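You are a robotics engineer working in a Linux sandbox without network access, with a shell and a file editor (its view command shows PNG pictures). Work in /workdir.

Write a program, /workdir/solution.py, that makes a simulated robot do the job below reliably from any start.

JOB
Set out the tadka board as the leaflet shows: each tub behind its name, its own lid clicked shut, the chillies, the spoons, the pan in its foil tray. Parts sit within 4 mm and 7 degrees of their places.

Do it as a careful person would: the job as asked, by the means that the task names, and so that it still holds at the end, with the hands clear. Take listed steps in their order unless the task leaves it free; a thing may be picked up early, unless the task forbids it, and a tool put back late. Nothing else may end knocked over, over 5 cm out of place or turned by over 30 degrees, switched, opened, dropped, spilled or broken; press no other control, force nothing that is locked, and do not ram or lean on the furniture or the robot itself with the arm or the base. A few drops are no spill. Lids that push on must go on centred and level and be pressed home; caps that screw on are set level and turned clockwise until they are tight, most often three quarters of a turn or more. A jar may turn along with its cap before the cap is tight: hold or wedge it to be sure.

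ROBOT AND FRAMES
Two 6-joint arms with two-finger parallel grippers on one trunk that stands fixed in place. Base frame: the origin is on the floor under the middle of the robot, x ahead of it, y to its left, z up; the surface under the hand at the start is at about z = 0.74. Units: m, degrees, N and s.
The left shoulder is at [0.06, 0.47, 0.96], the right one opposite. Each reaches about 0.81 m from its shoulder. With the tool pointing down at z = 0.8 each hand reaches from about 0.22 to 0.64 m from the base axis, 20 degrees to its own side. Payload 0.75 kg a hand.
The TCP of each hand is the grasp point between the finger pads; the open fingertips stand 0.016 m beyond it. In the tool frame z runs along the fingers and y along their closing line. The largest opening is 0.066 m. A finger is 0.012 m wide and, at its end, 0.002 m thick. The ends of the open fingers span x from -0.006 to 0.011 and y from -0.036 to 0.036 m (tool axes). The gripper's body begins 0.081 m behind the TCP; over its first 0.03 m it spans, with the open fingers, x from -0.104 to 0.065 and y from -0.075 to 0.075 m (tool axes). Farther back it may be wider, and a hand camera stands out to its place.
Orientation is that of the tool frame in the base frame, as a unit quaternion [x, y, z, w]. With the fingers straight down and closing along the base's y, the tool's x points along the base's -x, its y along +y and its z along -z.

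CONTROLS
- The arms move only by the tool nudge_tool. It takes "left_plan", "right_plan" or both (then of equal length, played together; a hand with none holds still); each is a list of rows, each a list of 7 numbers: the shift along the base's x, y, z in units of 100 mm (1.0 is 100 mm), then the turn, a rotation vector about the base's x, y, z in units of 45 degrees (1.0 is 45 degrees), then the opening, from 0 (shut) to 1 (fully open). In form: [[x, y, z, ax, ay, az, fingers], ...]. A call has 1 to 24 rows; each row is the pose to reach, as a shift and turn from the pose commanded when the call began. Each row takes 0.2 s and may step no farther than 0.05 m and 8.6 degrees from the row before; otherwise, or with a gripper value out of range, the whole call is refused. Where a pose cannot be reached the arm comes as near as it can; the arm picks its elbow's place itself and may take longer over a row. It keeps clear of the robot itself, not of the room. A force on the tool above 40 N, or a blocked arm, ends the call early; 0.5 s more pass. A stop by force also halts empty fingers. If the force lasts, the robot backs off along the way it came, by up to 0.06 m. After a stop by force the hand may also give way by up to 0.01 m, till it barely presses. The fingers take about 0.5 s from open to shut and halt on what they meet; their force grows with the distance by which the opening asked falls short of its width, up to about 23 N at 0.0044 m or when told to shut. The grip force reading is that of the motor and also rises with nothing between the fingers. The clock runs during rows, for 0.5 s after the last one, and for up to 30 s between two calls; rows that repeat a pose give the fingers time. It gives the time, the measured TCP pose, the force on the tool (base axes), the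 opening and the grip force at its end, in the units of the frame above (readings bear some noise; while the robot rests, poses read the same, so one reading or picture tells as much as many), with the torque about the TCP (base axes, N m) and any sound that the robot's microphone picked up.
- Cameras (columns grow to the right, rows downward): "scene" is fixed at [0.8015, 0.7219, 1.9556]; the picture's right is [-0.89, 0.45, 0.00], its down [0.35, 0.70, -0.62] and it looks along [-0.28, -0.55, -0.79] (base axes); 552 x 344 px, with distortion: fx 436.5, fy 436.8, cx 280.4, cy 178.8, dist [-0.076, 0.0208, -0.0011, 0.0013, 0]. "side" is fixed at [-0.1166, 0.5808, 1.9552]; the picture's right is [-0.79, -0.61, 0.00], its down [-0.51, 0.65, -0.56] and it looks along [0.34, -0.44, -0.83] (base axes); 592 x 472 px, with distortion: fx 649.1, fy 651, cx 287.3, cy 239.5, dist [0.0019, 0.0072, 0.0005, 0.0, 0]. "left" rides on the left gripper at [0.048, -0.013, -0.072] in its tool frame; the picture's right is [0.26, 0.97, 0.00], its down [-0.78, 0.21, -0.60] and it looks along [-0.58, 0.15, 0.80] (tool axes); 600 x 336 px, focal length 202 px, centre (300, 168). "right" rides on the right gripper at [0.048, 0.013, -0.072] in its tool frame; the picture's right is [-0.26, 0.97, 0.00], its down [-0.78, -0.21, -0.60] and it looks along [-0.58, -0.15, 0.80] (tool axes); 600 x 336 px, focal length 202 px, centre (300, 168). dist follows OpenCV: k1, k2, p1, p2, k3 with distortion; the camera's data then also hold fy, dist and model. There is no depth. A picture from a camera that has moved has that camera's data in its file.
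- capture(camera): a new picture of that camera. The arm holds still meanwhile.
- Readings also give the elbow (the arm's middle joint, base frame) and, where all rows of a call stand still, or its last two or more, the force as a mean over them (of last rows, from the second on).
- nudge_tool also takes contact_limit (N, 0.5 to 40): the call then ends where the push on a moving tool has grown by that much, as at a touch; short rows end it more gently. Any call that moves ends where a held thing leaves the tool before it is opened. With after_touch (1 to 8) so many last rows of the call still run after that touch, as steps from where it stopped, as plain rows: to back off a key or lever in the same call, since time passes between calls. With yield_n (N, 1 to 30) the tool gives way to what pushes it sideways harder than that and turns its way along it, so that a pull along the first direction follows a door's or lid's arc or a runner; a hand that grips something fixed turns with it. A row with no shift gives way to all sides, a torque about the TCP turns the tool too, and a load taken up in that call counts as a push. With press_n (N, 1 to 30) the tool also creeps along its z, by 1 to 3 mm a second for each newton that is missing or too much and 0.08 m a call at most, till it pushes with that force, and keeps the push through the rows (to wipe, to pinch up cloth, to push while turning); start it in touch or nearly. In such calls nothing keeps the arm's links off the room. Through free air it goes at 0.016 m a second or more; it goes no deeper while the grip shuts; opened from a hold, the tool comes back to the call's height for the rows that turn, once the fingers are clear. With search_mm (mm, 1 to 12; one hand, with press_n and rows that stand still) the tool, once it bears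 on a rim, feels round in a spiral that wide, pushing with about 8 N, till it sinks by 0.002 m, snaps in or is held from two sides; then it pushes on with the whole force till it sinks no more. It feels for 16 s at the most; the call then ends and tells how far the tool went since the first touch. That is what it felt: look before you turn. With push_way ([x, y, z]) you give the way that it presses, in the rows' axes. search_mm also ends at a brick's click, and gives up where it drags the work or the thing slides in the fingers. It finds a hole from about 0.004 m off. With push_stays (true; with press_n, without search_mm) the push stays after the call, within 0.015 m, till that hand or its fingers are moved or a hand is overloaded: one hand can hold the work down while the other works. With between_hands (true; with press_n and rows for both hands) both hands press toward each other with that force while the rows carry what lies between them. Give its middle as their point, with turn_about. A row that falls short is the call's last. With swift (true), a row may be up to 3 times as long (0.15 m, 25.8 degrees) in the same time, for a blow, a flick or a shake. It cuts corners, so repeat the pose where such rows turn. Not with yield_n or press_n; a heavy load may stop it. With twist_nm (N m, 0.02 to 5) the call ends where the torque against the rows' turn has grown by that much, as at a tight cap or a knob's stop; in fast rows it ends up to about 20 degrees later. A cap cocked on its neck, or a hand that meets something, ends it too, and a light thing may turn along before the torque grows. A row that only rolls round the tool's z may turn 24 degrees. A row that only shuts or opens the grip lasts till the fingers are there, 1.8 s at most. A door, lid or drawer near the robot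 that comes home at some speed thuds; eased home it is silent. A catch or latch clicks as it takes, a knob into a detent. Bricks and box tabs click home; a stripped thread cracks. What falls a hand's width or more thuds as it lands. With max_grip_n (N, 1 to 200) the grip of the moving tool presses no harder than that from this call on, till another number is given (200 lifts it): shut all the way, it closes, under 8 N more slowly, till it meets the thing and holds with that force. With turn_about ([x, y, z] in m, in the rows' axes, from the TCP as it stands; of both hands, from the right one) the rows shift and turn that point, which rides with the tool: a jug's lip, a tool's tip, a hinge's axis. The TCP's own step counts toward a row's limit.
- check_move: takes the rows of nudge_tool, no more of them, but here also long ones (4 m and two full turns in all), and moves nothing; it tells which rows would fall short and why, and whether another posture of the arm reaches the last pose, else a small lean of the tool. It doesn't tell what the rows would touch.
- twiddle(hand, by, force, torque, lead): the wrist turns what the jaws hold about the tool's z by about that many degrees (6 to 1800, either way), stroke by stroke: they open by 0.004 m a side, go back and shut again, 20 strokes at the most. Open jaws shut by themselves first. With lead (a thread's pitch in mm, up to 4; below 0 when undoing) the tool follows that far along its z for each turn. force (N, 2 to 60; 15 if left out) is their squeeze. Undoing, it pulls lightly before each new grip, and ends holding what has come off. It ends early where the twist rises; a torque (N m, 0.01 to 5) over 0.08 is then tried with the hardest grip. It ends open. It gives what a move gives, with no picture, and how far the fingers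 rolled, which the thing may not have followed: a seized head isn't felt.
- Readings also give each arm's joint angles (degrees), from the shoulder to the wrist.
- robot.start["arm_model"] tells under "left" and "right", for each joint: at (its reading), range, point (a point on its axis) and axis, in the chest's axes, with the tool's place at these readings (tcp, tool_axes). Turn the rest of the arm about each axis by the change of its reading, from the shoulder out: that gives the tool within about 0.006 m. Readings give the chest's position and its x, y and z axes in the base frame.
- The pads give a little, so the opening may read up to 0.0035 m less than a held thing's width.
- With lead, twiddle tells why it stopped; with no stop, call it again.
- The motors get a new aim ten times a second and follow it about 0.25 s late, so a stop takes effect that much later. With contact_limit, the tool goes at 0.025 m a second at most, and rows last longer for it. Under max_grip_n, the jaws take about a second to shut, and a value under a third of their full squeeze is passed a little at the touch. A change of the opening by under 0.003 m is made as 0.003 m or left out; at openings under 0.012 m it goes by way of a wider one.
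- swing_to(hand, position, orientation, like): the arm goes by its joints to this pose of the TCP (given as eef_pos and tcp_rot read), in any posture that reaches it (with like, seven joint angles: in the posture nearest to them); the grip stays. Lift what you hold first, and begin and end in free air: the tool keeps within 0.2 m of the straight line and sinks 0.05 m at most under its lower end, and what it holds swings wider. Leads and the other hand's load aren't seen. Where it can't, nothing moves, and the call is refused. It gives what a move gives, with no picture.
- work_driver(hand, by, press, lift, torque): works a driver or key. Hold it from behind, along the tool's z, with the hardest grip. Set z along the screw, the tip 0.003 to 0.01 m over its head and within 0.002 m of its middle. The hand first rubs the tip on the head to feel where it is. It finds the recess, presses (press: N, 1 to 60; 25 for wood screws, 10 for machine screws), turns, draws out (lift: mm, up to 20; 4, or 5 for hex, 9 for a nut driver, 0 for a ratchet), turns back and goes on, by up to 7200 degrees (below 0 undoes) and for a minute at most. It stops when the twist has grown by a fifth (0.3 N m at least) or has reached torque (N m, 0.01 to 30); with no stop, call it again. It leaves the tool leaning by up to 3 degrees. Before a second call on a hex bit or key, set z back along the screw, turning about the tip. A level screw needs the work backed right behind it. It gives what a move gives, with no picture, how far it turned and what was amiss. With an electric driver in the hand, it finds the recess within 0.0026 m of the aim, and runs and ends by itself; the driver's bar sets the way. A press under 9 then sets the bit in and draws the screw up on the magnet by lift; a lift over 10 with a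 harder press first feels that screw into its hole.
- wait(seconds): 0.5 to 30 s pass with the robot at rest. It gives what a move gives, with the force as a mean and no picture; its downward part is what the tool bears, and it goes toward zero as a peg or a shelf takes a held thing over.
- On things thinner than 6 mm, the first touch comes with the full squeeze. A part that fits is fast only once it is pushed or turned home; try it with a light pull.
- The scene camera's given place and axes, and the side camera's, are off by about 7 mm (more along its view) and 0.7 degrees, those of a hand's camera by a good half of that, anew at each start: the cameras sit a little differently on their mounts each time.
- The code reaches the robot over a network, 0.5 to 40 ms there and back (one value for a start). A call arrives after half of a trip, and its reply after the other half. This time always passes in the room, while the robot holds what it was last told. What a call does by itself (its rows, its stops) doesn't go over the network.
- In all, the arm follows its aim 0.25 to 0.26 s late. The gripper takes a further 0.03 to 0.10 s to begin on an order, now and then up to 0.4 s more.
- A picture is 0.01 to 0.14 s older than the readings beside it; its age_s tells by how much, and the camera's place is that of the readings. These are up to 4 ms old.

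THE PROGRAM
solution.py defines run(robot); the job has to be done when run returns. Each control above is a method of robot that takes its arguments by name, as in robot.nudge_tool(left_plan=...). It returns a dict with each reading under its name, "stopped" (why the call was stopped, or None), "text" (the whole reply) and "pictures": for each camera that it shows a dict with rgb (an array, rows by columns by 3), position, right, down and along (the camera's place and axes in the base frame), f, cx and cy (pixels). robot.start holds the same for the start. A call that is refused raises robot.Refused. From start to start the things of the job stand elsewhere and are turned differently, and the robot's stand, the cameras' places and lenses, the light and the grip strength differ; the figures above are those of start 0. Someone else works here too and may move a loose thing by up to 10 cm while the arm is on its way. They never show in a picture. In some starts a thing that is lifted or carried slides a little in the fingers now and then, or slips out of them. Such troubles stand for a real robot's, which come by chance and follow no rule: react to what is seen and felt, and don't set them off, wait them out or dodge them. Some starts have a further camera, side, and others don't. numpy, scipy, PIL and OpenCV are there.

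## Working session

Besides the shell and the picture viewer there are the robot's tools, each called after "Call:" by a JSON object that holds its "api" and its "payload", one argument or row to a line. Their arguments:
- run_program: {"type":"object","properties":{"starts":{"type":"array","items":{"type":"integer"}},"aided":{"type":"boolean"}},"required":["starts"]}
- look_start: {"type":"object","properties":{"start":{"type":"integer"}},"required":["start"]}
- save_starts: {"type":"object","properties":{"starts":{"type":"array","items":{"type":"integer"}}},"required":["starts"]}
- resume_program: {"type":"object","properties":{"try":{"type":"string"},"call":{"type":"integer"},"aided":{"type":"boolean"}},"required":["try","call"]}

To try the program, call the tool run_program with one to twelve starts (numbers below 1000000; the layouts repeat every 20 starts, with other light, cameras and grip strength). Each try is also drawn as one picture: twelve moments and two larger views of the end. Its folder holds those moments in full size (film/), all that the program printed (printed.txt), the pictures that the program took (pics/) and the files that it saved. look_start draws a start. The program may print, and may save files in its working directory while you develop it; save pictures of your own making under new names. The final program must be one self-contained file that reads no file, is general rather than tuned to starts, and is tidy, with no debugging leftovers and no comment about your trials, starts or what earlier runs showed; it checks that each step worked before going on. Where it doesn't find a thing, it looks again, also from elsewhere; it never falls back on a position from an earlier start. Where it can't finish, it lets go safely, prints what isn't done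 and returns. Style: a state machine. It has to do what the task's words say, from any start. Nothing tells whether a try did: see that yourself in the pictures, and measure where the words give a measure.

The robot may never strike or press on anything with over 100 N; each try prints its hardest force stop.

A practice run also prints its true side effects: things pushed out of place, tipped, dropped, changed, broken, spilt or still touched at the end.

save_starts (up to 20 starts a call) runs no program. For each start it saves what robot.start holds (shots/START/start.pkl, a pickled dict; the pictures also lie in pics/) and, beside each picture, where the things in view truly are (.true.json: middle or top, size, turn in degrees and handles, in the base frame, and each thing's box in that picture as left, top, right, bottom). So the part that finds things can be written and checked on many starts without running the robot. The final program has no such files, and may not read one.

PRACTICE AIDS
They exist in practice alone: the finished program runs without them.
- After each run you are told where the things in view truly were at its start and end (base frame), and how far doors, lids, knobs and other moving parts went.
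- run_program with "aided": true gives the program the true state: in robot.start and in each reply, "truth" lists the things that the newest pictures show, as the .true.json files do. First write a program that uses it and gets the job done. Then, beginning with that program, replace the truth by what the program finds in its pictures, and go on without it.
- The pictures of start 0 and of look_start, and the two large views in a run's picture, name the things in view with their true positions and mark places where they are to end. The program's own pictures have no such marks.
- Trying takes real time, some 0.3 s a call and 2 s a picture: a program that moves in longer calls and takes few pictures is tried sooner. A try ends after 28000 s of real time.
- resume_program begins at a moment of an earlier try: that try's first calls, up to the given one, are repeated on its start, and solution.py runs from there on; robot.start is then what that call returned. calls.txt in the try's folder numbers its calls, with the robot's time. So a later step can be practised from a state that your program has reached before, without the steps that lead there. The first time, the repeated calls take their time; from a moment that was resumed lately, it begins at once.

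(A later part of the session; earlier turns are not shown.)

```bash
cd /workdir/dev && cat > e1.py <<'E'
from ed import sub
import re
s=open('/workdir/src/26_things.py').read()
a=s.index('class Tub(RoundPart):'); b=s.index('class Lid(RoundPart):')
new='''class Tub(RoundPart):
    """Its label faces -y. `legible` tells whether the last look showed the label."""
    clouds = (rings((18.6, 0), (20.1, 0.7), (20.75, 2.3), (20.75, 47.7)),)
    AROUND = bearings((np.arange(360) + 90.5) * DEG)
    WALL = 20.75 * MM * AROUND + (8 + 0.5 * np.arange(72))[:, None, None] * MM * UP
    step = RISES
    least_share = 0.42
    grasps = [grasp for heading in ALL_ROUND
              for grasp in pinches((0, 0, 31), [heading], LEANS, 25, 6, wrap((heading - 90) * DEG) ** 2 / 6)]
    girth, gape, squeeze = 41 * MM, 52 * MM, 30.0
    any_yaw = legible = False
    tolerance = 3.5 * MM

    def __init__(self, colour):
        super().__init__(f"{SPICES[colour]} tub", pose((*WELLS[colour], -HOLE_DEPTH)))
        self.colour, self.paint = colour, PAINTS[colour]

    def pattern(self):
        """How the points of the wall are meant to look: 1 for white, 0 for colour or ink."""
        ink = np.zeros((90, 600), np.uint8)
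        cv2.putText(ink, SPICES[self.colour].upper(), (10, 70), cv2.FONT_HERSHEY_SIMPLEX, 2, 255, 8)
        x, y, wide, high = cv2.boundingRect(ink)
        half = round(32 * high / wide)
        name = cv2.resize(ink[y:y + high, x:x + wide], (100, 2 * half), interpolation=cv2.INTER_AREA)
        pattern = np.full(self.WALL.shape[:2], float(self.colour == "white"))
        pattern[21:51, 123:237] = 1
        pattern[36 - half:36 + half, 130:230] -= name[::-1] / 255
        return pattern

    def label_scores(self, place, view, solids):
        """For each degree of turn, how much the view speaks for the label lying there, or against it."""
        def soften(image, wide, high):
            return gaussian_filter(image, (2 * high, 2.76 * wide), mode=("nearest", "wrap"))

        wall, pattern = apply(place, self.WALL), self.pattern()
        sight = view.eye - wall[36]
        facing = (unit(sight) * (self.AROUND @ place[:3, :3].T)).sum(1)
        pixel, squarest = norm(sight[0]) / view.focal / MM, max(0.2, facing.max())
        weights = view.sees(wall.reshape(-1, 3), solids, 0.0).reshape(pattern.shape)
        weights = weights * np.maximum(0, facing - 0.3 * squarest) * 0.18 / max(pixel, 0.5) ** 2
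        level = np.log(view.sample(view.rgb, view.project(wall)).min(2) + 14)
        detail = np.clip(level - soften(level * weights, 4, 4) / (soften(weights, 4, 4) + 1e-8), -0.6, 0.6)
        model = 0.55 * (soften(pattern, 0.7 * pixel, 0.7 * pixel / squarest) - soften(pattern, 4, 4))
        gains, costs = np.fft.rfft(2 * weights * detail), np.fft.rfft(weights)
        shapes, sizes = np.fft.rfft(model).conj(), np.fft.rfft(model ** 2).conj()
        return np.max([np.fft.irfft((gains * np.roll(shapes, rise, 0) - costs * np.roll(sizes, rise, 0)).sum(0))
                       for rise in range(-6, 7, 2)], 0)

    def label_turn(self, place, views, solids):
        """By how much the tub is turned from this place; an unseen label lies where the views don't reach."""
        scores = sum((self.label_scores(place, view, solids) for view in views), np.zeros(360))
        self.legible = scores.max() > 0.7
        if not self.legible:
            scores = gaussian_filter(scores, 25, mode="wrap") + 0.7 * (np.arange(360) == 0)
        return wrap(scores.argmax() * DEG)


'''
open('/workdir/src/26_things.py','w').write(s[:a]+new+s[b:])
sub('10_','from scipy.ndimage import grey_closing, uniform_filter1d','from scipy.ndimage import gaussian_filter')
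sub('26_','girth, gape, squeeze = 46.5 * MM, 58 * MM, 12.0','girth, gape, squeeze = 46.5 * MM, 58 * MM, 30.0')
sub('45_','''            place = thing.read_label(place, views, self.blinds(thing))
''','''            blinds = self.blinds(thing)
            turn = thing.label_turn(place, views_of(thing, place, views, blinds, 8), blinds)
            place = place @ pose(rotation=rot_z(turn))
''')
sub('60_','''            self.held = inverse(tool) @ (part.read_label(fit.place, [view], []) if isinstance(part, Tub) else fit.place)
''','''            self.held = inverse(tool) @ fit.place
            if isinstance(part, Tub):
                turn = part.label_turn(fit.place, [view], [])
                if part.legible and abs(turn) < 25 * DEG:
                    self.held = self.held @ pose(rotation=rot_z(turn))
''')
s=open('trace.py').read().replace("f'doubt {thing.doubt/DEG:.0f}'","f'legible {thing.legible}'").replace("f'doubt {s.part.doubt/DEG:.0f}'","f'legible {s.part.legible}'"); open('trace.py','w').write(s)
E
python3 e1.py; python3 - <<'E'
from util import *
cases=pickle.load(open('/tmp/labels.pkl','rb')); o=[]; t0=time.time()
for name,col,kind,place,V,sol in cases:
    t=Tub(col)
    for v in V: v.rgb=v.rgb.astype(np.float32)
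    e=t.label_turn(place,V,sol)/DEG
    if abs(e)>2.5 or not t.legible: o.append(f'{name}{col} {e:.0f} {t.legible}')
print(o,time.time()-t0)
for run in ('012_start0','014_start40','015_start41'):
    L=pickle.load(open(f'/workdir/runs/{run}/log.pkl','rb'))
    for i,(n,k,r) in enumerate(L):
        if k.get('max_grip_n',99)<8 and min(r['left_gripper_width'],r['right_gripper_width'])<.006:
            h='left' if 'left_plan' in k else 'right'
            print(run,i,k['max_grip_n'],[x[6] for x in k[h+'_plan']],[(rr[h+'_gripper_width'],rr[h+'_grip_force']) for nn,kk,rr in L[i-1:i+7] if nn!='capture'])
E
grep -n "foil" ../runs/014_start40/log.txt | cut -c1-150 | head -20; cat ../runs/014_start40/printed.txt | tail -5 | cut -c1-300; ls ../runs/014_start40
```

```text
['010_start13white 3 True', '010_start15green 3 True', '015_start41blue 3 True', 'p42black 6 True', 'p52white 4 True', 'p32red -4 True', 'p33red -4 True', 'p41black 3 True', 'p44white -3 True', 'p45white -3 True', 'p48white -161 False', 'p49white 15 True', 'p50white 15 True', 'p51white 15 True', 'p54blue 6 True', 'p55blue 6 True', 'p86yellow 12 True', 'p87yellow 10 True'] 22.690199375152588
012_start0 90 4.0 [0.0, 0.0, 0.0] [(0.0025, 6.9), (0.0025, 7.6), (0.0025, 7.6), (0.0025, 7.5)]
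014_start40 686 4.0 [0.0, 0.0] [(0.014, 0.0), (0.0032, 5.2), (0.0032, 5.0), (0.0032, 5.8), (0.0032, 6.3), (0.0032, 5.3), (0.0032, 6.4)]
014_start40 712 4.0 [0.0, 0.0] [(0.015, 0.1), (0.0022, 6.2), (0.0022, 6.1), (0.0022, 6.2), (0.0022, 6.1), (0.0022, 6.0), (0.0022, 5.3)]
014_start40 743 4.0 [0.0, 0.0] [(0.0144, 0.0), (0.0024, 14.4), (0.0024, 14.1), (0.0024, 13.9), (0.0024, 14.4), (0.0024, 13.8)]
015_start41 222 4.0 [0.0, 0.0] [(0.015, 0.0), (0.0021, 17.1), (0.0018, 16.4), (0.0018, 16.5), (0.0018, 16.6)]
433:PLAN foil tray #677 t889
435:APPROACH foil tray #677 t889
436:  refit foil tray p155 ok 0.79/209 change r[0. 0. 0.] s[-0.5 -0.3  0.4] 
437:GRASP foil tray #681 t898
439:CARRY foil tray #687 t906
440:SET_DOWN foil tray #688 t911
444:CHECK foil tray #700 t920
445:  refit foil tray p159 ok 0.68/136 0.81/140 change r[ 2.8 -4.5  0. ] s[6.9 6.4 6.2] miss r[ 5.5 -1.6 89.9] s[-4.7  6.9  6.2] 
446:PLAN foil tray #704 t923
448:APPROACH foil tray #704 t923
449:  refit foil tray p161 ok 0.78/141 change r[ 0. -0.  0.] s[-3.5  4.8 -1. ] miss r[ 5.5 -1.6 89.9] s[-9.4  3.4  5.2] 
450:GRASP foil tray #709 t939
452:CARRY foil tray #713 t948
453:SET_DOWN foil tray #715 t957
457:CHECK foil tray #731 t969
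458:  refit foil tray p165 ok 0.67/141 0.81/145 change r[ 6.9 -6.1  0. ] s[7.6 8.  4.8] miss r[ -0.3  10.  -89.8] s[-6.1  8.7  4.8] 
459:PLAN foil tray #735 t972
461:APPROACH foil tray #735 t972
462:  refit foil tray p167 ok 0.68/154 0.79/163 change r[ 2.  -1.6  0. ] s[ 0.5  0.9 -1. ] miss r[ -0.7  12.8 -89.7] s[-7.1  9.2  3.8] 
463:GRASP foil tray #739 t980
Setback on trying to lower it into its place and let go (pan): the left arm was stopped: out of reach
Setback on trying to lower it into its place and let go (pan): the left arm was stopped: out of reach
Setback on trying to take the part (pan): the fingers did not get round it
Setback on trying to lower it into its place and let go (pan): it does not go in
Not done: turmeric tub, blue lid, pan
calls.txt
film
film.png
log.pkl
log.txt
pics
printed.txt
rec.pkl
snap.pkl
solution.py
```

```bash
cd /workdir/dev && cat > e2.py <<'E'
from ed import sub
sub('26_','''    def miss(self, board):
        """How far it is from its goal: sideways, upward and by turn."""
''','''    def way_in(self, grip):
        """Its poses, in the frame of its place, from just above that down into it; it is held at the grip."""
        heights = np.linspace(self.socket + 4 * MM, self.drop, 1 + math.ceil((self.socket - self.drop) / (11 * MM)))
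        return [pose(height * UP) for height in heights]

    def miss(self, board):
        """How far it is from its goal: sideways, upward and by turn."""
''')
sub('26_','''    def shape(self, eye):
        outline = Outline(PALE).arc((0, 0, 27.5 * MM), 60.6 * MM, 96)
''','''    def way_in(self, grip):
        """Its far edge goes in first and is pushed against the wall, which centres it."""
        away = -unit(grip * (1, 1, 0))
        stages = ((12, -5, 20), (12, -5, 5), (11, 2, 3), (5, 3, 0), (0, 3, -2))
        return [twisted(np.eye(4), np.r_[np.cross(UP, away) * tilt * DEG, (away * shift + UP * height) * MM], 0.06 * away)
                for tilt, shift, height in stages]

    def shape(self, eye):
        outline = Outline(PALE).arc((0, 0, 27.5 * MM), 60.6 * MM, 96)
''')
s=open('/workdir/src/60_job.py').read()
a=s.index('    def tool_for('); b=s.index('    def see_held(')
s=s[:a]+'''    def tools_in(self, nudge=(0.0, 0.0)):
        """The tool's poses on the held part's way into its target."""
        if not self.holds():
            raise Setback("it has slipped out")
        stages = self.part.way_in(apply(inverse(self.held), FINGERTIP))
        return self.scene.board.place @ shifted(self.transfer.target, (*nudge, 0)) @ np.array(stages) @ inverse(self.held)

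'''+s[b:]
a=s.index('    def lower('); b=s.index('    def let_go(')
s=s[:a]+'''    def lower(self, nudge):
        """Lowers the part till it is in or stands on something; gives its height over its target."""
        arm = self.transfer.arm
        tools = self.tools_in(nudge)
        for tool in tools[1:]:
            arm.move(tool, stride=0.007, free=False)
            if arm.tool[2, 3] - tool[2, 3] > 8 * MM:
                break
        return arm.tool[2, 3] - tools[-1][2, 3] + self.part.drop

'''+s[b:]
s=s.replace("self.travel(self.transfer.arm, self.tool_for(self.part.socket + 0.016))","self.travel(self.transfer.arm, raised(self.tools_in()[0], 12 * MM))")
s=s.replace("above = self.tool_for(part.socket + 4 * MM, nudge)","above = self.tools_in(nudge)[0]")
s=s.replace("""                part.place = arm.tool @ self.held
                part.place[2, 3] = (self.scene.board.place @ self.transfer.target)[2, 3]
""","""                part.place = self.scene.board.place @ self.transfer.target
""")
open('/workdir/src/60_job.py','w').write(s)
s=open('trace.py').read().replace("_fmt(twist_between(s.tool_for(r),s.transfer.arm.tool))","_fmt(twist_between(s.tools_in()[-1],s.transfer.arm.tool))"); open('trace.py','w').write(s)
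E
python3 e2.py; cd ..; cat > exp/x2.py <<'E'
_K=[0]; _wi=Foil.way_in
_OFF=[(0,0,1),(2.5,0,1),(0,3.5,0),(0,-2.5,1),(-2.5,0,1),(3.5,0,0),(0,2.5,1),(-3.5,0,0),(2.5,2.5,1),(-2.5,-2.5,1)]
def _w(s,grip):
    x,y,new=_OFF[_K[0]]; away=-unit(grip*(1,1,0)); sh=(away*x+np.cross(UP,away)*y)*MM
    return [shifted(p,sh) for p in (_wi(s,grip) if new else Part.way_in(s,grip))]
Foil.way_in=_w
def _tr(s):
    for n,k,r in s.robot.log[::-1]:
        for t in r.get('truth') or []:
            if 'foil' in t['name']: return (apply(inverse(s.scene.board.place),t['centre'])[:3]/MM-[-73,-60,0]).round(1),t['tilt']
def _check(s):
    arm,part=s.transfer.arm,s.part
    arm.set_opening(FULL_OPENING); views=[s.look(arm)]
    for h in (-70,10): views+=s.look_at(apply(part.place,.02*UP),h*DEG,0.19,(25,35,10))
    r=fit_thing(part,part.place,views,s.scene.blinds(part),20,part.leeway+spread([.1,.1,0],5*MM)); part.place=r.place
    _log('  RESULT',_OFF[_K[0]],f'p{len(_REC)}',_tr(s),f'{r.share:.2f}/{r.seen}',_fmt(twist_between(part.goal,inverse(s.scene.board.place)@part.place)),f'tilt {tilt_of(r.place)/DEG:.1f}')
    _K[0]+=1; s.tries.clear()
    return State.PLAN if _K[0]<len(_OFF) else State.END
Job.check=_check
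Foil.shut=0.6*MM
_so=Arm.set_opening
def _s(s,opening,rows=1,**k):
    if opening==0 and _K[0]%2: _so(s,0.7*MM,rows,**k); s.opening=0.7*MM
    else: _so(s,opening,rows,**k)
Arm.set_opening=_s
def _h(s): arm=s.transfer.arm; return arm.opening<1*MM and 1*MM<arm.width<10*MM
Job.holds=_h
E
python3 dev/build.py dev/trace.py exp/res.py exp/x2.py; python3 -c "
import json
for t in json.load(open('shots/1/pics/000_scene.true.json'))['things']:
    if 'foil' in t['name'] or 'pan' in t['name']: print(t)"
```

```text
{'name': 'foil drip tray', 'centre': [0.505, 0.426, 0.762], 'size': [0.122, 0.122, 0.027], 'yaw': -92.0, 'tilt': 0, 'foot_top_z': [0.749, 0.776], 'box': [313, 264, 367, 317]}
{'name': 'black tadka pan', 'centre': [0.377, 0.386, 0.77], 'size': [0.201, 0.106, 0.043], 'yaw': -84.0, 'tilt': 0, 'foot_top_z': [0.749, 0.792], 'handles': [[0.382, 0.329, 0.784]], 'box': [332, 219, 403, 280]}
```

Call:
{"api": "resume_program", "payload": {
  "try": "015_start41",
  "call": 215,
  "aided": true
}}

```text
start 41: the program ran to its end; ended at 349 s after 0 calls; force stops 0; side effects: none; picture: runs/016_start41/film.png
truly, at the start (base frame, m): tadka board middle [0.483, 0.03, 0.771], turned -87.0 degrees; ghee tub middle [0.607, -0.195, 0.773], turned -90.0 degrees; hing tub middle [0.527, -0.195, 0.773], turned -90.0 degrees; cumin tub middle [0.607, -0.355, 0.773], turned -90.0 degrees; mustard tub middle [0.527, -0.275, 0.773], turned -90.0 degrees; garlic tub middle [0.539, -0.364, 0.773], turned 158.0 degrees; turmeric tub middle [0.596, -0.288, 0.773], turned 118.0 degrees; large ghee spoon middle [0.609, 0.313, 0.818], turned -92.0 degrees; medium cumin spoon middle [0.61, 0.417, 0.811], turned -92.0 degrees; small hing spoon middle [0.606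, 0.366, 0.806], turned -92.0 degrees; foil drip tray middle [0.505, 0.426, 0.762], turned -92.0 degrees; black tadka pan middle [0.377, 0.386, 0.77], turned -84.0 degrees; whole chilli middle [0.433, 0.294, 0.755], turned -101.0 degrees; whole chilli middle [0.485, 0.291, 0.755], turned -92.0 degrees; whole chilli middle [0.538, 0.289, 0.755], turned -83.0 degrees; yellow lid middle [0.367, -0.275, 0.755], turned 90.0 degrees
truly, at the end (base frame, m): tadka board middle [0.408, 0.003, 0.771], turned -90.0 degrees; ghee tub middle [0.607, -0.195, 0.773], turned -90.0 degrees; hing tub middle [0.527, -0.195, 0.773], turned -90.0 degrees; cumin tub middle [0.422, -0.034, 0.776], turned -94.0 degrees; mustard tub middle [0.527, -0.275, 0.773], turned -90.0 degrees; garlic tub middle [0.539, -0.364, 0.773], turned 157.0 degrees; turmeric tub middle [0.613, -0.263, 0.773], turned 119.0 degrees; large ghee spoon middle [0.609, 0.313, 0.818], turned -92.0 degrees; medium cumin spoon middle [0.61, 0.417, 0.811], turned -92.0 degrees; small hing spoon middle [0.605, 0.366, 0.806], turned -92.0 degrees; foil drip tray middle [0.505, 0.426, 0.762], turned -92.0 degrees; black tadka pan middle [0.377, 0.386, 0.77], turned -84.0 degrees; whole chilli middle [0.46, 0.035, 0.774], turned 0.0 degrees; whole chilli middle [0.485, 0.291, 0.755], turned -92.0 degrees; whole chilli middle [0.538, 0.289, 0.755], turned -83.0 degrees; yellow lid middle [0.367, -0.275, 0.755], turned 90.0 degrees
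line 2269, in run
    try: _run(R)
         ~~~~^^^
  File "solution.py", line 2159, in run
    job = Job(robot)
  File "solution.py", line 2262, in _newinit
    _init(s,robot); _J[0]=s
    ~~~~~^^^^^^^^^
  File "solution.py", line 1791, in __init__
    self.calibration = Calibration(robot.start)
                       ~~~~~~~~~~~^^^^^^^^^^^^^
  File "solution.py", line 1025, in __init__
    self.mounts = {hand: inverse(read_tool(hand, start)) @ read_camera(start["pictures"][hand])
                                                                       ~~~~~~~~~~~~~~~~~^^^^^^
KeyError: 'right'
```

```bash
cd /workdir && python3 - <<'E'
s=open('dev/trace.py').read()
s=s.replace("""    _init(s,robot); _J[0]=s
    if globals().get('RESUME'):
""","""    _J[0]=s
    if not globals().get('RESUME'): _init(s,robot)
    else:
""")
open('dev/trace.py','w').write(s)
E
python3 dev/build.py dev/trace.py exp/res.py exp/x2.py; sed -n 214,218p runs/015_start41/calls.txt | cut -c1-150
```

```text
214 348.6 s nudge_tool
215 348.6 s capture
216 353.6 s nudge_tool
217 353.7 s capture
218 355.1 s nudge_tool
```

Call:
{"api": "resume_program", "payload": {
  "try": "015_start41",
  "call": 215,
  "aided": true
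}}

```text
start 41: the program ran to its end; ended at 537 s after 129 calls; force stops 0; side effects: td drip broken; picture: runs/017_start41/film.png
truly, at the start (base frame, m): tadka board middle [0.483, 0.03, 0.771], turned -87.0 degrees; ghee tub middle [0.607, -0.195, 0.773], turned -90.0 degrees; hing tub middle [0.527, -0.195, 0.773], turned -90.0 degrees; cumin tub middle [0.607, -0.355, 0.773], turned -90.0 degrees; mustard tub middle [0.527, -0.275, 0.773], turned -90.0 degrees; garlic tub middle [0.539, -0.364, 0.773], turned 158.0 degrees; turmeric tub middle [0.596, -0.288, 0.773], turned 118.0 degrees; large ghee spoon middle [0.609, 0.313, 0.818], turned -92.0 degrees; medium cumin spoon middle [0.61, 0.417, 0.811], turned -92.0 degrees; small hing spoon middle [0.606, 0.366, 0.806], turned -92.0 degrees; foil drip tray middle [0.505, 0.426, 0.762], turned -92.0 degrees; black tadka pan middle [0.377, 0.386, 0.77], turned -84.0 degrees; whole chilli middle [0.433, 0.294, 0.755], turned -101.0 degrees; whole chilli middle [0.485, 0.291, 0.755], turned -92.0 degrees; whole chilli middle [0.538, 0.289, 0.755], turned -83.0 degrees; yellow lid middle [0.367, -0.275, 0.755], turned 90.0 degrees
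truly, at the end (base frame, m): tadka board middle [0.408, 0.003, 0.771], turned -90.0 degrees; ghee tub middle [0.607, -0.195, 0.773], turned -90.0 degrees; hing tub middle [0.528, -0.195, 0.773], turned -90.0 degrees; cumin tub middle [0.422, -0.034, 0.776], turned -94.0 degrees; mustard tub middle [0.53, -0.275, 0.773], turned -90.0 degrees; garlic tub middle [0.54, -0.365, 0.773], turned 157.0 degrees; turmeric tub middle [0.613, -0.263, 0.773], turned 119.0 degrees; large ghee spoon middle [0.609, 0.313, 0.818], turned -92.0 degrees; medium cumin spoon middle [0.61, 0.417, 0.811], turned -92.0 degrees; small hing spoon middle [0.605, 0.366, 0.806], turned -92.0 degrees; foil drip tray middle [0.346, 0.076, 0.77], turned -171.0 degrees; black tadka pan middle [0.377, 0.386, 0.77], turned -84.0 degrees; whole chilli middle [0.46, 0.035, 0.774], turned 0.0 degrees; whole chilli middle [0.485, 0.291, 0.755], turned -92.0 degrees; whole chilli middle [0.538, 0.289, 0.755], turned -83.0 degrees; yellow lid middle [0.367, -0.275, 0.755], turned 90.0 degrees
y
Setback on trying to go over the part and look at it from close by (turmeric tub): there is no clear way
Setback on trying to go over the part and look at it from close by (ghee tub): there is no clear way
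Setback on trying to go over the part and look at it from close by (left chilli): there is no clear way
Setback on trying to go over the part and look at it from close by (middle chilli): there is no clear way
Setback on trying to go over the part and look at it from close by (left chilli): there is no clear way
Setback on trying to go over the part and look at it from close by (middle chilli): there is no clear way
Setback on trying to go over the part and look at it from close by (left chilli): there is no clear way
Setback on trying to go over the part and look at it from close by (middle chilli): there is no clear way
Setback on trying to go over the part and look at it from close by (left chilli): there is no clear way
Setback on trying to go over the part and look at it from close by (middle chilli): there is no clear way
Setback on trying to go over the part and look at it from close by (left chilli): there is no clear way
Setback on trying to go over the part and look at it from close by (middle chilli): there is no clear way
Setback on trying to go over the part and look at it from close by (left chilli): there is no clear way
Setback on trying to go over the part and look at it from close by (middle chilli): there is no clear way
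Setback on trying to go over the part and look at it from close by (left chilli): there is no clear way
Setback on trying to go over the part and look at it from close by (middle chilli): there is no clear way
Setback on trying to go over the part and look at it from close by (left chilli): there is no clear way
Setback on trying to go over the part and look at it from close by (middle chilli): there is no clear way
Setback on trying to go over the part and look at it from close by (left chilli): there is no clear way
Setback on trying to go over the part and look at it from close by (middle chilli): there is no clear way
Setback on trying to go over the part and look at it from close by (medium spoon): there is no clear way
Setback on trying to take the hands away and report (medium spoon): there is no clear way
Not done: ghee tub, hing tub, mustard tub, garlic tub, turmeric tub, yellow lid, green lid, black lid, white lid, blue lid, left chilli, middle chilli, medium spoon, small spoon, large spoon, foil tray, pan
```

```bash
cd /workdir && cut -c1-170 runs/017_start41/log.txt | grep -v "^PLAN\|^APPROACH\|^CARRY\|^SET_DOWN\|^CHECK" | head -50; python3 - <<'E'
import pickle
L=pickle.load(open('/workdir/runs/017_start41/log.pkl','rb'))
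for i,(n,k,r) in enumerate(L):
    if n=='nudge_tool' and r['left_gripper_width']<.008: print(i,k.get('max_grip_n',''),r['left_gripper_width'],r['left_grip_force'],r['left_contact_force'],r.get('heard') or '',end=' | ')
E
```

```text
  left head -60->-150 lean 20 off 0mm 0d cpu 1.5
  refit foil tray p2 ok 0.73/195 change r[ 0. -0.  0.] s[-0.7  0.2  0.3] 
GRASP foil tray #4 t355
  held p3 0.85/55 r[ 2.7 -4.9  9.1] s[-1.4 -0.4  2.3] w 2.1 board 0.91/432 
  w 1.8 g 16.5
  held p4 0.69/58 r[-1.4 -2.   0.2] s[ 0.5 -0.   1.4] w 1.8 board 0.99/243 
  held p5 0.79/57 r[-1.2 -1.8  0.2] s[ 0.4 -0.   1.9] w 1.8 board 0.98/223 
  lower [0. 0.] -> 1.4 r[-0.4 -0.3 -0.1] s[3.4 2.3 3.4] [-4.2, 5.9, 0.7]
  RESULT (0, 0, 1) p8 (array([-0.6, -0.8,  5. ]), 5) 0.76/229 r[4.4 2.  0. ] s[1.7 1.2 3.9] tilt 4.8
  right head 45->45 lean 15 off 0mm 0d cpu 3.8
  refit foil tray p10 ok 0.79/136 change r[-0. -0. -0.] s[ 0.2  1.2 -0.6] miss r[ 4.4  2.  -0. ] s[0.5 1.4 3.3] 
GRASP foil tray #35 t404
  held p11 0.92/26 r[-1.8 -0.  -5.4] s[0.1 0.2 0.1] w 3.3 board 0.86/71 
  w 3.3 g 4.7
  held p12 0.78/27 r[-0.1 -0.1  0.2] s[ 0.5  0.3 -0.6] w 3.3 board 1.00/189 
  held p13 0.71/28 r[0.1 2.  0.1] s[0.7 0.1 0.8] w 3.3 board 0.99/175 
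  held p14 0.81/26 r[ 0.7 -0.9  0.7] s[-2.3 -0.2 -1.2] w 3.3 board 0.99/175 
  lower [0. 0.] -> -0.5 r[-0.1  0.2 -0. ] s[1.5 0.2 1.5] [3.5, 5.5, -0.6]
  RESULT (2.5, 0, 1) p17 (array([-3.6, -5. ,  5. ]), 5) 0.75/224 r[4.4 5.4 0. ] s[-0.7  3.   1.7] tilt 7.0
  left head 45->0 lean 17 off 0mm 45d cpu 2.5
  refit foil tray p19 ok 0.68/166 0.68/168 change r[-0. -0. -0.] s[-0.6  0.2 -0.2] miss r[ 4.4  5.4 -0. ] s[-0.9  2.4  1.5] 
GRASP foil tray #73 t448
  !! Setback the fingers did not get round it
RECOVER foil tray #78 t456
  right head -4->0 lean 30 off 0mm 0d cpu 0.2
  refit ghee tub p20 ok 0.90/59 change r[ 0. -0.  4.] s[0.7 0.7 0.2] legible True
  LOST turmeric tub
FIND turmeric tub #84 t467
  search turmeric tub [ 613. -264.  749.] tilt 0
  missing [] cpu 1
  right head -2->0 lean 20 off 0mm 0d cpu 0.4
  refit hing tub p24 ok 0.81/57 change r[ 0. -0.  1.] s[-0.8  0.6 -0. ] legible True
GRASP hing tub #92 t480
  !! Setback the fingers missed it
RECOVER hing tub #95 t485
  right head -1->0 lean 20 off 0mm 0d cpu 0.4
  refit mustard tub p25 ok 0.75/57 change r[ 0.  0. -0.] s[ 0.1  0.7 -0.2] legible True
GRASP mustard tub #100 t490
  !! Setback the fingers missed it
RECOVER mustard tub #103 t495
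  right head -118->0 lean 20 off 0mm 0d cpu 0.5
  refit garlic tub p26 ok 0.72/57 change r[-0.  0.  6.] s[1.2 0.5 0.8] legible True
GRASP garlic tub #108 t503
  !! Setback the fingers missed it
RECOVER garlic tub #111 t507
  right head 179->-15 lean 0neg off 0mm 0d cpu 0.4
  refit turmeric tub p27 ok 0.63/51 0.87/46 change r[2.8 7.7 0. ] s[-5.6  1.5  1.2] legible False
GRASP turmeric tub #118 t523
  !! Setback the right arm was stopped: out of reach
RECOVER turmeric tub #122 t528
7 4.0 0.0021 17.0 [0.3, -0.5, 2.2]  | 9  0.0018 16.5 [1.7, 0.0, -3.3]  | 10  0.0018 16.5 [-4.0, 3.9, -0.8]  | 11  0.0018 16.7 [0.6, -0.8, 2.5]  | 13  0.0018 16.7 [-3.5, 4.4, -0.1]  | 14  0.0018 16.2 [-2.4, 2.3, -1.8]  | 15  0.0018 16.2 [3.1, -2.3, -0.6]  | 16  0.0018 16.5 [2.9, -1.9, -1.5]  | 18  0.0018 17.2 [3.6, -4.4, -2.0]  | 19  0.0018 16.7 [-0.4, -0.1, 0.7]  | 20  0.0018 17.0 [3.6, -3.8, -1.6]  | 21  0.0018 16.7 [-3.6, 4.0, -0.1]  | 22  0.0018 16.3 [-4.2, 5.9, 0.7]  | 
```

View /workdir/runs/017_start41/film.png

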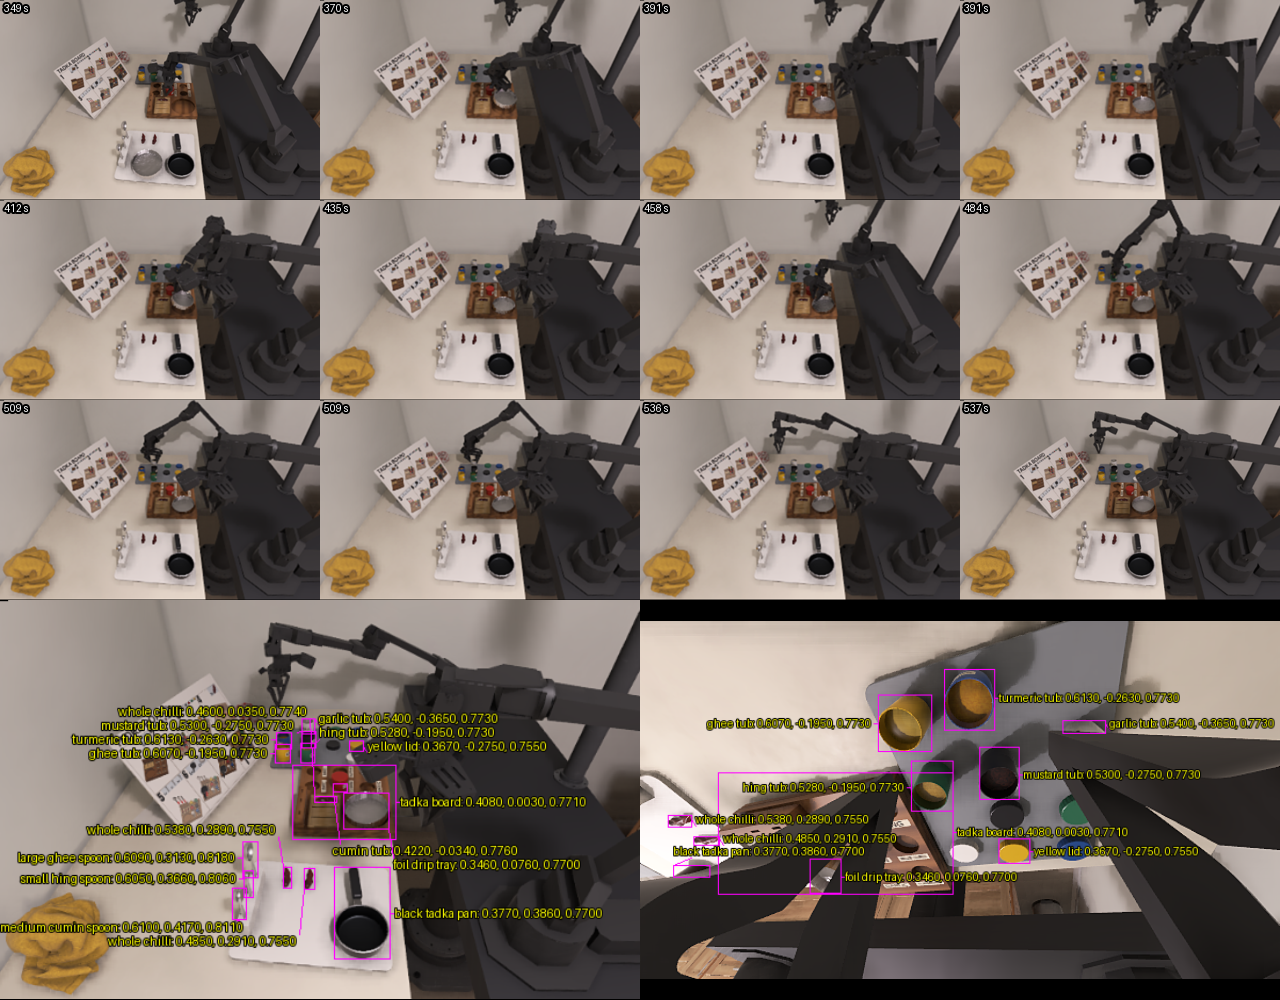

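```bash
cd /workdir/dev && python3 - <<'E'
from util import *
run='017_start41'; R,L,F=rec(run)
last=None
for i,(n,k,r) in enumerate(L[:82]):
    for t in r.get('truth') or []:
        if 'foil' in t['name']:
            s=(t['centre'],t['yaw'],t['tilt'],[k for k in t if k not in('name','centre','size','yaw','tilt','box','foot_top_z')],t['foot_top_z'])
            if s!=last: print(i,n,s)
            last=s
ims=[]
for n in (3,5,6,7,8,10,14,15,16,17):
    v=vw(run,n); im=upright(canvas(v,1.1,.7)); text(im,str(n)); ims.append(im)
sheet('p',ims[:8],2)
E
```

```text
0 start ([0.505, 0.426, 0.762], -92.0, 0, [], [0.749, 0.776])
7 nudge_tool ([0.507, 0.427, 0.763], -93.0, 0, [], [0.749, 0.776])
9 nudge_tool ([0.505, 0.427, 0.779], -93.0, 1, [], [0.764, 0.794])
10 nudge_tool ([0.34, 0.071, 0.814], -172.0, 13, [], [0.782, 0.846])
11 nudge_tool ([0.341, 0.07, 0.808], -172.0, 13, [], [0.775, 0.841])
13 nudge_tool ([0.341, 0.071, 0.802], -172.0, 12, [], [0.771, 0.833])
14 nudge_tool ([0.343, 0.07, 0.803], -172.0, 13, [], [0.771, 0.835])
16 nudge_tool ([0.343, 0.07, 0.803], -172.0, 12, [], [0.771, 0.835])
18 nudge_tool ([0.342, 0.071, 0.802], -172.0, 12, [], [0.77, 0.833])
19 nudge_tool ([0.342, 0.071, 0.788], -172.0, 13, [], [0.756, 0.82])
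20 nudge_tool ([0.34, 0.077, 0.783], -172.0, 12, [], [0.752, 0.813])
21 nudge_tool ([0.343, 0.077, 0.778], -173.0, 7, [], [0.757, 0.8])
22 nudge_tool ([0.345, 0.076, 0.772], -174.0, 6, [], [0.749, 0.794])
23 nudge_tool ([0.347, 0.075, 0.771], -174.0, 5, [], [0.75, 0.791])
38 nudge_tool ([0.348, 0.075, 0.771], -174.0, 6, [], [0.749, 0.794])
40 nudge_tool ([0.347, 0.072, 0.782], -176.0, 12, [], [0.752, 0.812])
41 nudge_tool ([0.352, 0.081, 0.808], -179.0, 17, [], [0.774, 0.843])
43 nudge_tool ([0.354, 0.081, 0.799], -178.0, 17, [], [0.764, 0.833])
44 nudge_tool ([0.354, 0.079, 0.795], -179.0, 17, [], [0.76, 0.83])
45 nudge_tool ([0.355, 0.081, 0.798], -179.0, 17, [], [0.763, 0.832])
46 nudge_tool ([0.353, 0.079, 0.792], -178.0, 17, [], [0.757, 0.828])
48 nudge_tool ([0.354, 0.079, 0.792], -179.0, 18, [], [0.757, 0.827])
49 nudge_tool ([0.354, 0.08, 0.797], -179.0, 18, [], [0.762, 0.832])
50 nudge_tool ([0.354, 0.08, 0.798], -179.0, 18, [], [0.763, 0.833])
51 nudge_tool ([0.353, 0.081, 0.798], -179.0, 18, [], [0.763, 0.832])
52 capture ([0.353, 0.081, 0.798], -179.0, 18, [], [0.764, 0.832])
53 nudge_tool ([0.351, 0.081, 0.804], -178.0, 16, [], [0.77, 0.837])
54 nudge_tool ([0.351, 0.08, 0.8], -178.0, 16, [], [0.766, 0.834])
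55 nudge_tool ([0.351, 0.078, 0.795], -178.0, 16, [], [0.761, 0.829])
56 nudge_tool ([0.351, 0.079, 0.797], -178.0, 16, [], [0.763, 0.831])
57 nudge_tool ([0.35, 0.078, 0.781], -178.0, 16, [], [0.747, 0.815])
58 nudge_tool ([0.346, 0.083, 0.778], -178.0, 14, [], [0.745, 0.81])
59 nudge_tool ([0.347, 0.081, 0.772], -179.0, 7, [], [0.748, 0.796])
60 nudge_tool ([0.346, 0.079, 0.774], -175.0, 9, [], [0.751, 0.798])
61 nudge_tool ([0.343, 0.078, 0.771], -176.0, 5, [], [0.75, 0.792])
75 nudge_tool ([0.346, 0.076, 0.778], -174.0, 14, [], [0.745, 0.811])
76 nudge_tool ([0.346, 0.075, 0.779], -174.0, 15, [], [0.744, 0.814])
77 nudge_tool ([0.347, 0.073, 0.784], -172.0, 20, [], [0.742, 0.825])
78 nudge_tool ([0.346, 0.074, 0.782], -172.0, 18, [], [0.743, 0.821])
79 nudge_tool ([0.347, 0.071, 0.784], -171.0, 20, [], [0.743, 0.825])
80 nudge_tool ([0.346, 0.076, 0.77], -171.0, 5, [], [0.75, 0.791])
```

View /workdir/view/p.png

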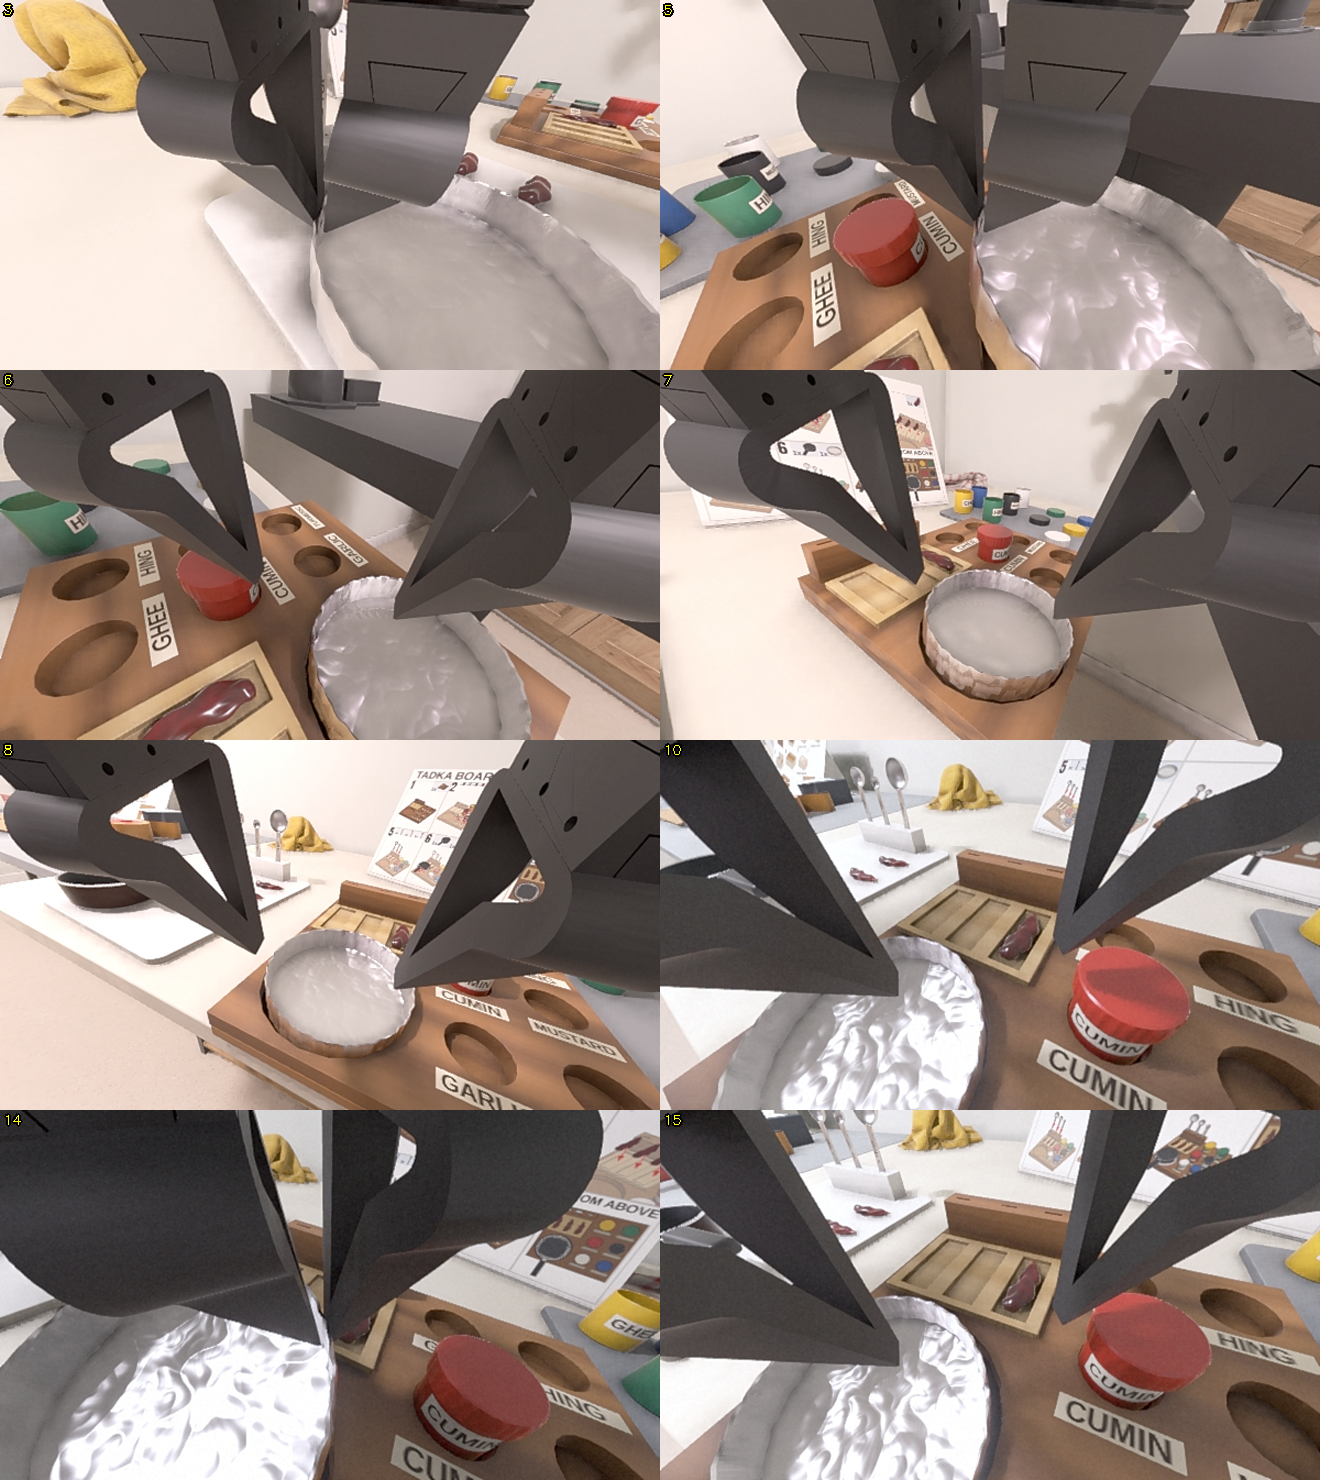

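```bash
cd /workdir/dev && python3 - <<'E'
from util import *
run='017_start41'; R,L,F=rec(run)
for i in [*range(18,25),37,38,40,*range(56,63),*range(73,82)]:
    n,k,r=L[i]
    if n!='nudge_tool': continue
    h='left' if 'left_plan' in k else 'right'
    print(i,h[0],len(k[h+'_plan']),r[h+'_eef_pos'],r[h+'_gripper_width'],r[h+'_grip_force'],r[h+'_contact_force'],r[h+'_ft_torque'])
print(L[22][2]['text'][:900])
E
```

```text
18 l 1 [0.3781, 0.0314, 0.8333] 0.0018 17.2 [3.6, -4.4, -2.0] [0.04, 0.04, -0.04]
19 l 4 [0.3781, 0.0311, 0.8196] 0.0018 16.7 [-0.4, -0.1, 0.7] [0.05, 0.02, -0.04]
20 l 3 [0.3754, 0.0371, 0.8132] 0.0018 17.0 [3.6, -3.8, -1.6] [-0.01, -0.08, -0.01]
21 l 4 [0.3804, 0.0349, 0.8031] 0.0018 16.7 [-3.6, 4.0, -0.1] [-0.08, -0.06, -0.01]
22 l 4 [0.3827, 0.0312, 0.7911] 0.0018 16.3 [-4.2, 5.9, 0.7] [-0.09, -0.05, -0.05]
23 l 2 [0.382, 0.0325, 0.7913] 0.0138 0.1 [-3.0, 2.8, 0.4] [-0.04, -0.09, 0.01]
24 l 4 [0.3909, 0.0399, 0.8394] 0.0138 0.0 [-0.2, -0.8, -2.5] [-0.07, -0.07, 0.04]
37 r 6 [0.3908, 0.031, 0.7947] 0.0144 0.1 [-3.3, -4.3, 1.1] [-0.06, 0.02, -0.01]
38 r 2 [0.391, 0.0338, 0.7956] 0.0033 5.7 [-0.4, 0.9, 0.5] [-0.03, 0.09, 0.05]
40 r 3 [0.3886, 0.0301, 0.8077] 0.0033 4.7 [1.6, 1.7, -3.8] [0.02, 0.0, 0.04]
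56 r 1 [0.3854, 0.0384, 0.8313] 0.0033 4.3 [0.8, 1.5, -0.7] [-0.08, 0.0, -0.01]
57 r 4 [0.3849, 0.0376, 0.8147] 0.0033 5.1 [0.1, 0.9, 0.8] [-0.08, 0.02, -0.01]
58 r 3 [0.3811, 0.0422, 0.8108] 0.0033 4.5 [-0.8, -2.0, 0.3] [-0.12, -0.05, -0.01]
59 r 5 [0.3859, 0.0377, 0.7948] 0.0042 4.0 [1.5, 2.5, -0.4] [0.07, -0.05, -0.01]
60 r 4 [0.3889, 0.0384, 0.7888] 0.0048 2.7 [3.5, 5.5, -0.6] [-0.08, 0.04, 0.04]
61 r 2 [0.3888, 0.0383, 0.7888] 0.0138 0.1 [2.4, 3.6, -0.9] [-0.04, -0.02, 0.03]
62 r 4 [0.3808, 0.0291, 0.8326] 0.0138 0.0 [-1.1, 0.2, -1.4] [0.04, -0.07, 0.0]
74 l 1 [0.3826, 0.0251, 0.8314] 0.0138 0.0 [-1.4, 2.5, -0.3] [-0.02, -0.04, 0.01]
75 l 6 [0.3926, 0.0316, 0.7919] 0.0135 0.0 [-2.1, 0.5, 9.8] [0.09, 0.16, 0.07]
76 l 1 [0.3928, 0.0313, 0.7917] 0.0135 0.0 [-0.1, 0.7, 9.2] [0.07, 0.17, 0.01]
77 l 1 [0.3936, 0.0303, 0.791] 0.0132 0.1 [1.5, -3.4, 13.2] [-0.07, 0.05, -0.02]
78 l 1 [0.3929, 0.0317, 0.7909] 0.0129 0.0 [4.5, -8.1, 16.7] [0.0, 0.15, 0.06]
79 l 1 [0.3925, 0.0324, 0.7853] 0.0138 0.2 [-0.9, 1.8, 0.6] [-0.07, -0.05, -0.04]
80 l 2 [0.3914, 0.0345, 0.7815] 0.0237 0.1 [-1.2, 2.8, 0.7] [-0.11, -0.03, -0.04]
81 l 4 [0.3769, 0.0333, 0.7999] 0.0237 0.1 [-1.0, 0.5, -2.0] [-0.11, -0.06, -0.06]
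time: 379.7
left_eef_pos: [0.3827, 0.0312, 0.7911]
left_tcp_rot: [0.929, 0.345, -0.125, 0.037]
left_contact_force: [-4.2, 5.9, 0.7]
left_ft_torque: [-0.09, -0.05, -0.05]
left_gripper_width: 0.0018
left_grip_force: 16.3
left_joint angles: [48.2, 51.1, 0.0, 61.9, 15.9, 69.1, -97.1]
left_elbow: [0.2399, 0.268, 1.1021]
right_eef_pos: [0.2983, -0.3934, 1.0545]
right_tcp_rot: [0.181, 0.983, 0.035, 0.0]
right_contact_force: [0.3, 0.8, -0.2]
right_ft_torque: [0.01, 0.0, -0.01]
right_gripper_width: 0.066
right_grip_force: 0.0
right_joint angles: [14.9, -21.8, 0.0, 113.1, 3.7, 87.0, 35.5]
right_elbow: [0.0059, -0.4839, 1.261]
left joints allow a turn about the tool's z of: [70.0, -270.0]
chest position: [-0.0001, -0.0, 0.9599]
chest axes: [[1.0, 0.0, 0.0], [0.0, 1.0, 0.0], [0.0, 0.0, 1.0]]
```

```bash
cd /workdir/dev && cat >> util.py <<'E'
def tool_at(cal,h,r):
    a=Arm.__new__(Arm); a.hand=h; a.sounds=[]; a.read(r); return cal.tool(h,a.q)
def truth_of(r,name):
    return next((t for t in r.get('truth') or [] if name in t['name']),None)
E
python3 - <<'E'
from util import *
run='017_start41'; R,L,F=rec(run); cal=snap(run,1).calibration
for n in (3,4,5): 
    r=R[n-1]; print(n,'held c',apply(r['held'],[0,0,.0135])/MM,'up',r['held'][:3,2]/DEG)
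for i in [6,7,9,10,11,13,14,16,18,19,20,21,22,23]:
    n,k,r=L[i]; T=tool_at(cal,'left',r); t=truth_of(r,'foil')
    print(i,'centre in tool',(apply(inverse(T),t['centre'])/MM).round(1),t['tilt'],t['yaw'],'tip',(apply(T,FINGERTIP)/MM).round(1),'yaxis',T[:3,1].round(2))
print(cal.board[:3,3],yaw_of(cal.board)/DEG)
E
```

```text
3 held c [  6.57 -60.    19.46] up [-19.9    0.   -53.73]
4 held c [ 14.38 -59.45  19.56] up [-15.21  -0.23 -55.24]
5 held c [ 14.9  -59.33  22.81] up [-13.31  -1.66 -55.7 ]
6 centre in tool [  7.1 -58.6  19.7] 0 -92.0 tip [556.4 454.2 766.5] yaxis [ 0.87  0.5  -0.01]
7 centre in tool [  8.4 -58.4  17.8] 0 -93.0 tip [559.  453.6 766.7] yaxis [0.86 0.5  0.  ]
9 centre in tool [  8.9 -57.8  19.8] 1 -93.0 tip [556.5 453.5 784.3] yaxis [ 0.86  0.5  -0.01]
10 centre in tool [  7.3 -59.1  20.2] 13 -172.0 tip [374.9  26.  830.8] yaxis [ 0.62 -0.76  0.19]
11 centre in tool [  7.4 -59.4  20.2] 13 -172.0 tip [376.1  25.  825.2] yaxis [ 0.62 -0.76  0.2 ]
13 centre in tool [  7.4 -59.4  19.8] 12 -172.0 tip [376.4  25.5 817.1] yaxis [ 0.63 -0.76  0.17]
14 centre in tool [  7.4 -60.2  20. ] 13 -172.0 tip [378.7  23.9 819. ] yaxis [ 0.63 -0.76  0.18]
16 centre in tool [  7.8 -59.9  20.1] 12 -172.0 tip [378.3  24.  819. ] yaxis [ 0.63 -0.76  0.18]
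18 centre in tool [  7.1 -59.7  20.2] 12 -172.0 tip [377.7  25.5 817.8] yaxis [ 0.63 -0.76  0.18]
19 centre in tool [  7.6 -60.1  20.1] 13 -172.0 tip [377.6  25.  804.2] yaxis [ 0.63 -0.76  0.18]
20 centre in tool [  7.9 -59.1  19.8] 12 -172.0 tip [374.9  31.3 797.7] yaxis [ 0.63 -0.76  0.16]
21 centre in tool [  7.2 -59.5  20.4] 7 -173.0 tip [379.4  30.5 787.4] yaxis [ 0.64 -0.77  0.07]
22 centre in tool [  7.8 -60.   19.2] 6 -174.0 tip [381.3  28.  775.4] yaxis [ 0.64 -0.77 -0.02]
23 centre in tool [  8.6 -56.4  20.5] 5 -174.0 tip [380.6  29.4 775.6] yaxis [ 0.64 -0.77 -0.02]
[0.41 0.   0.77] -89.719901985407
```

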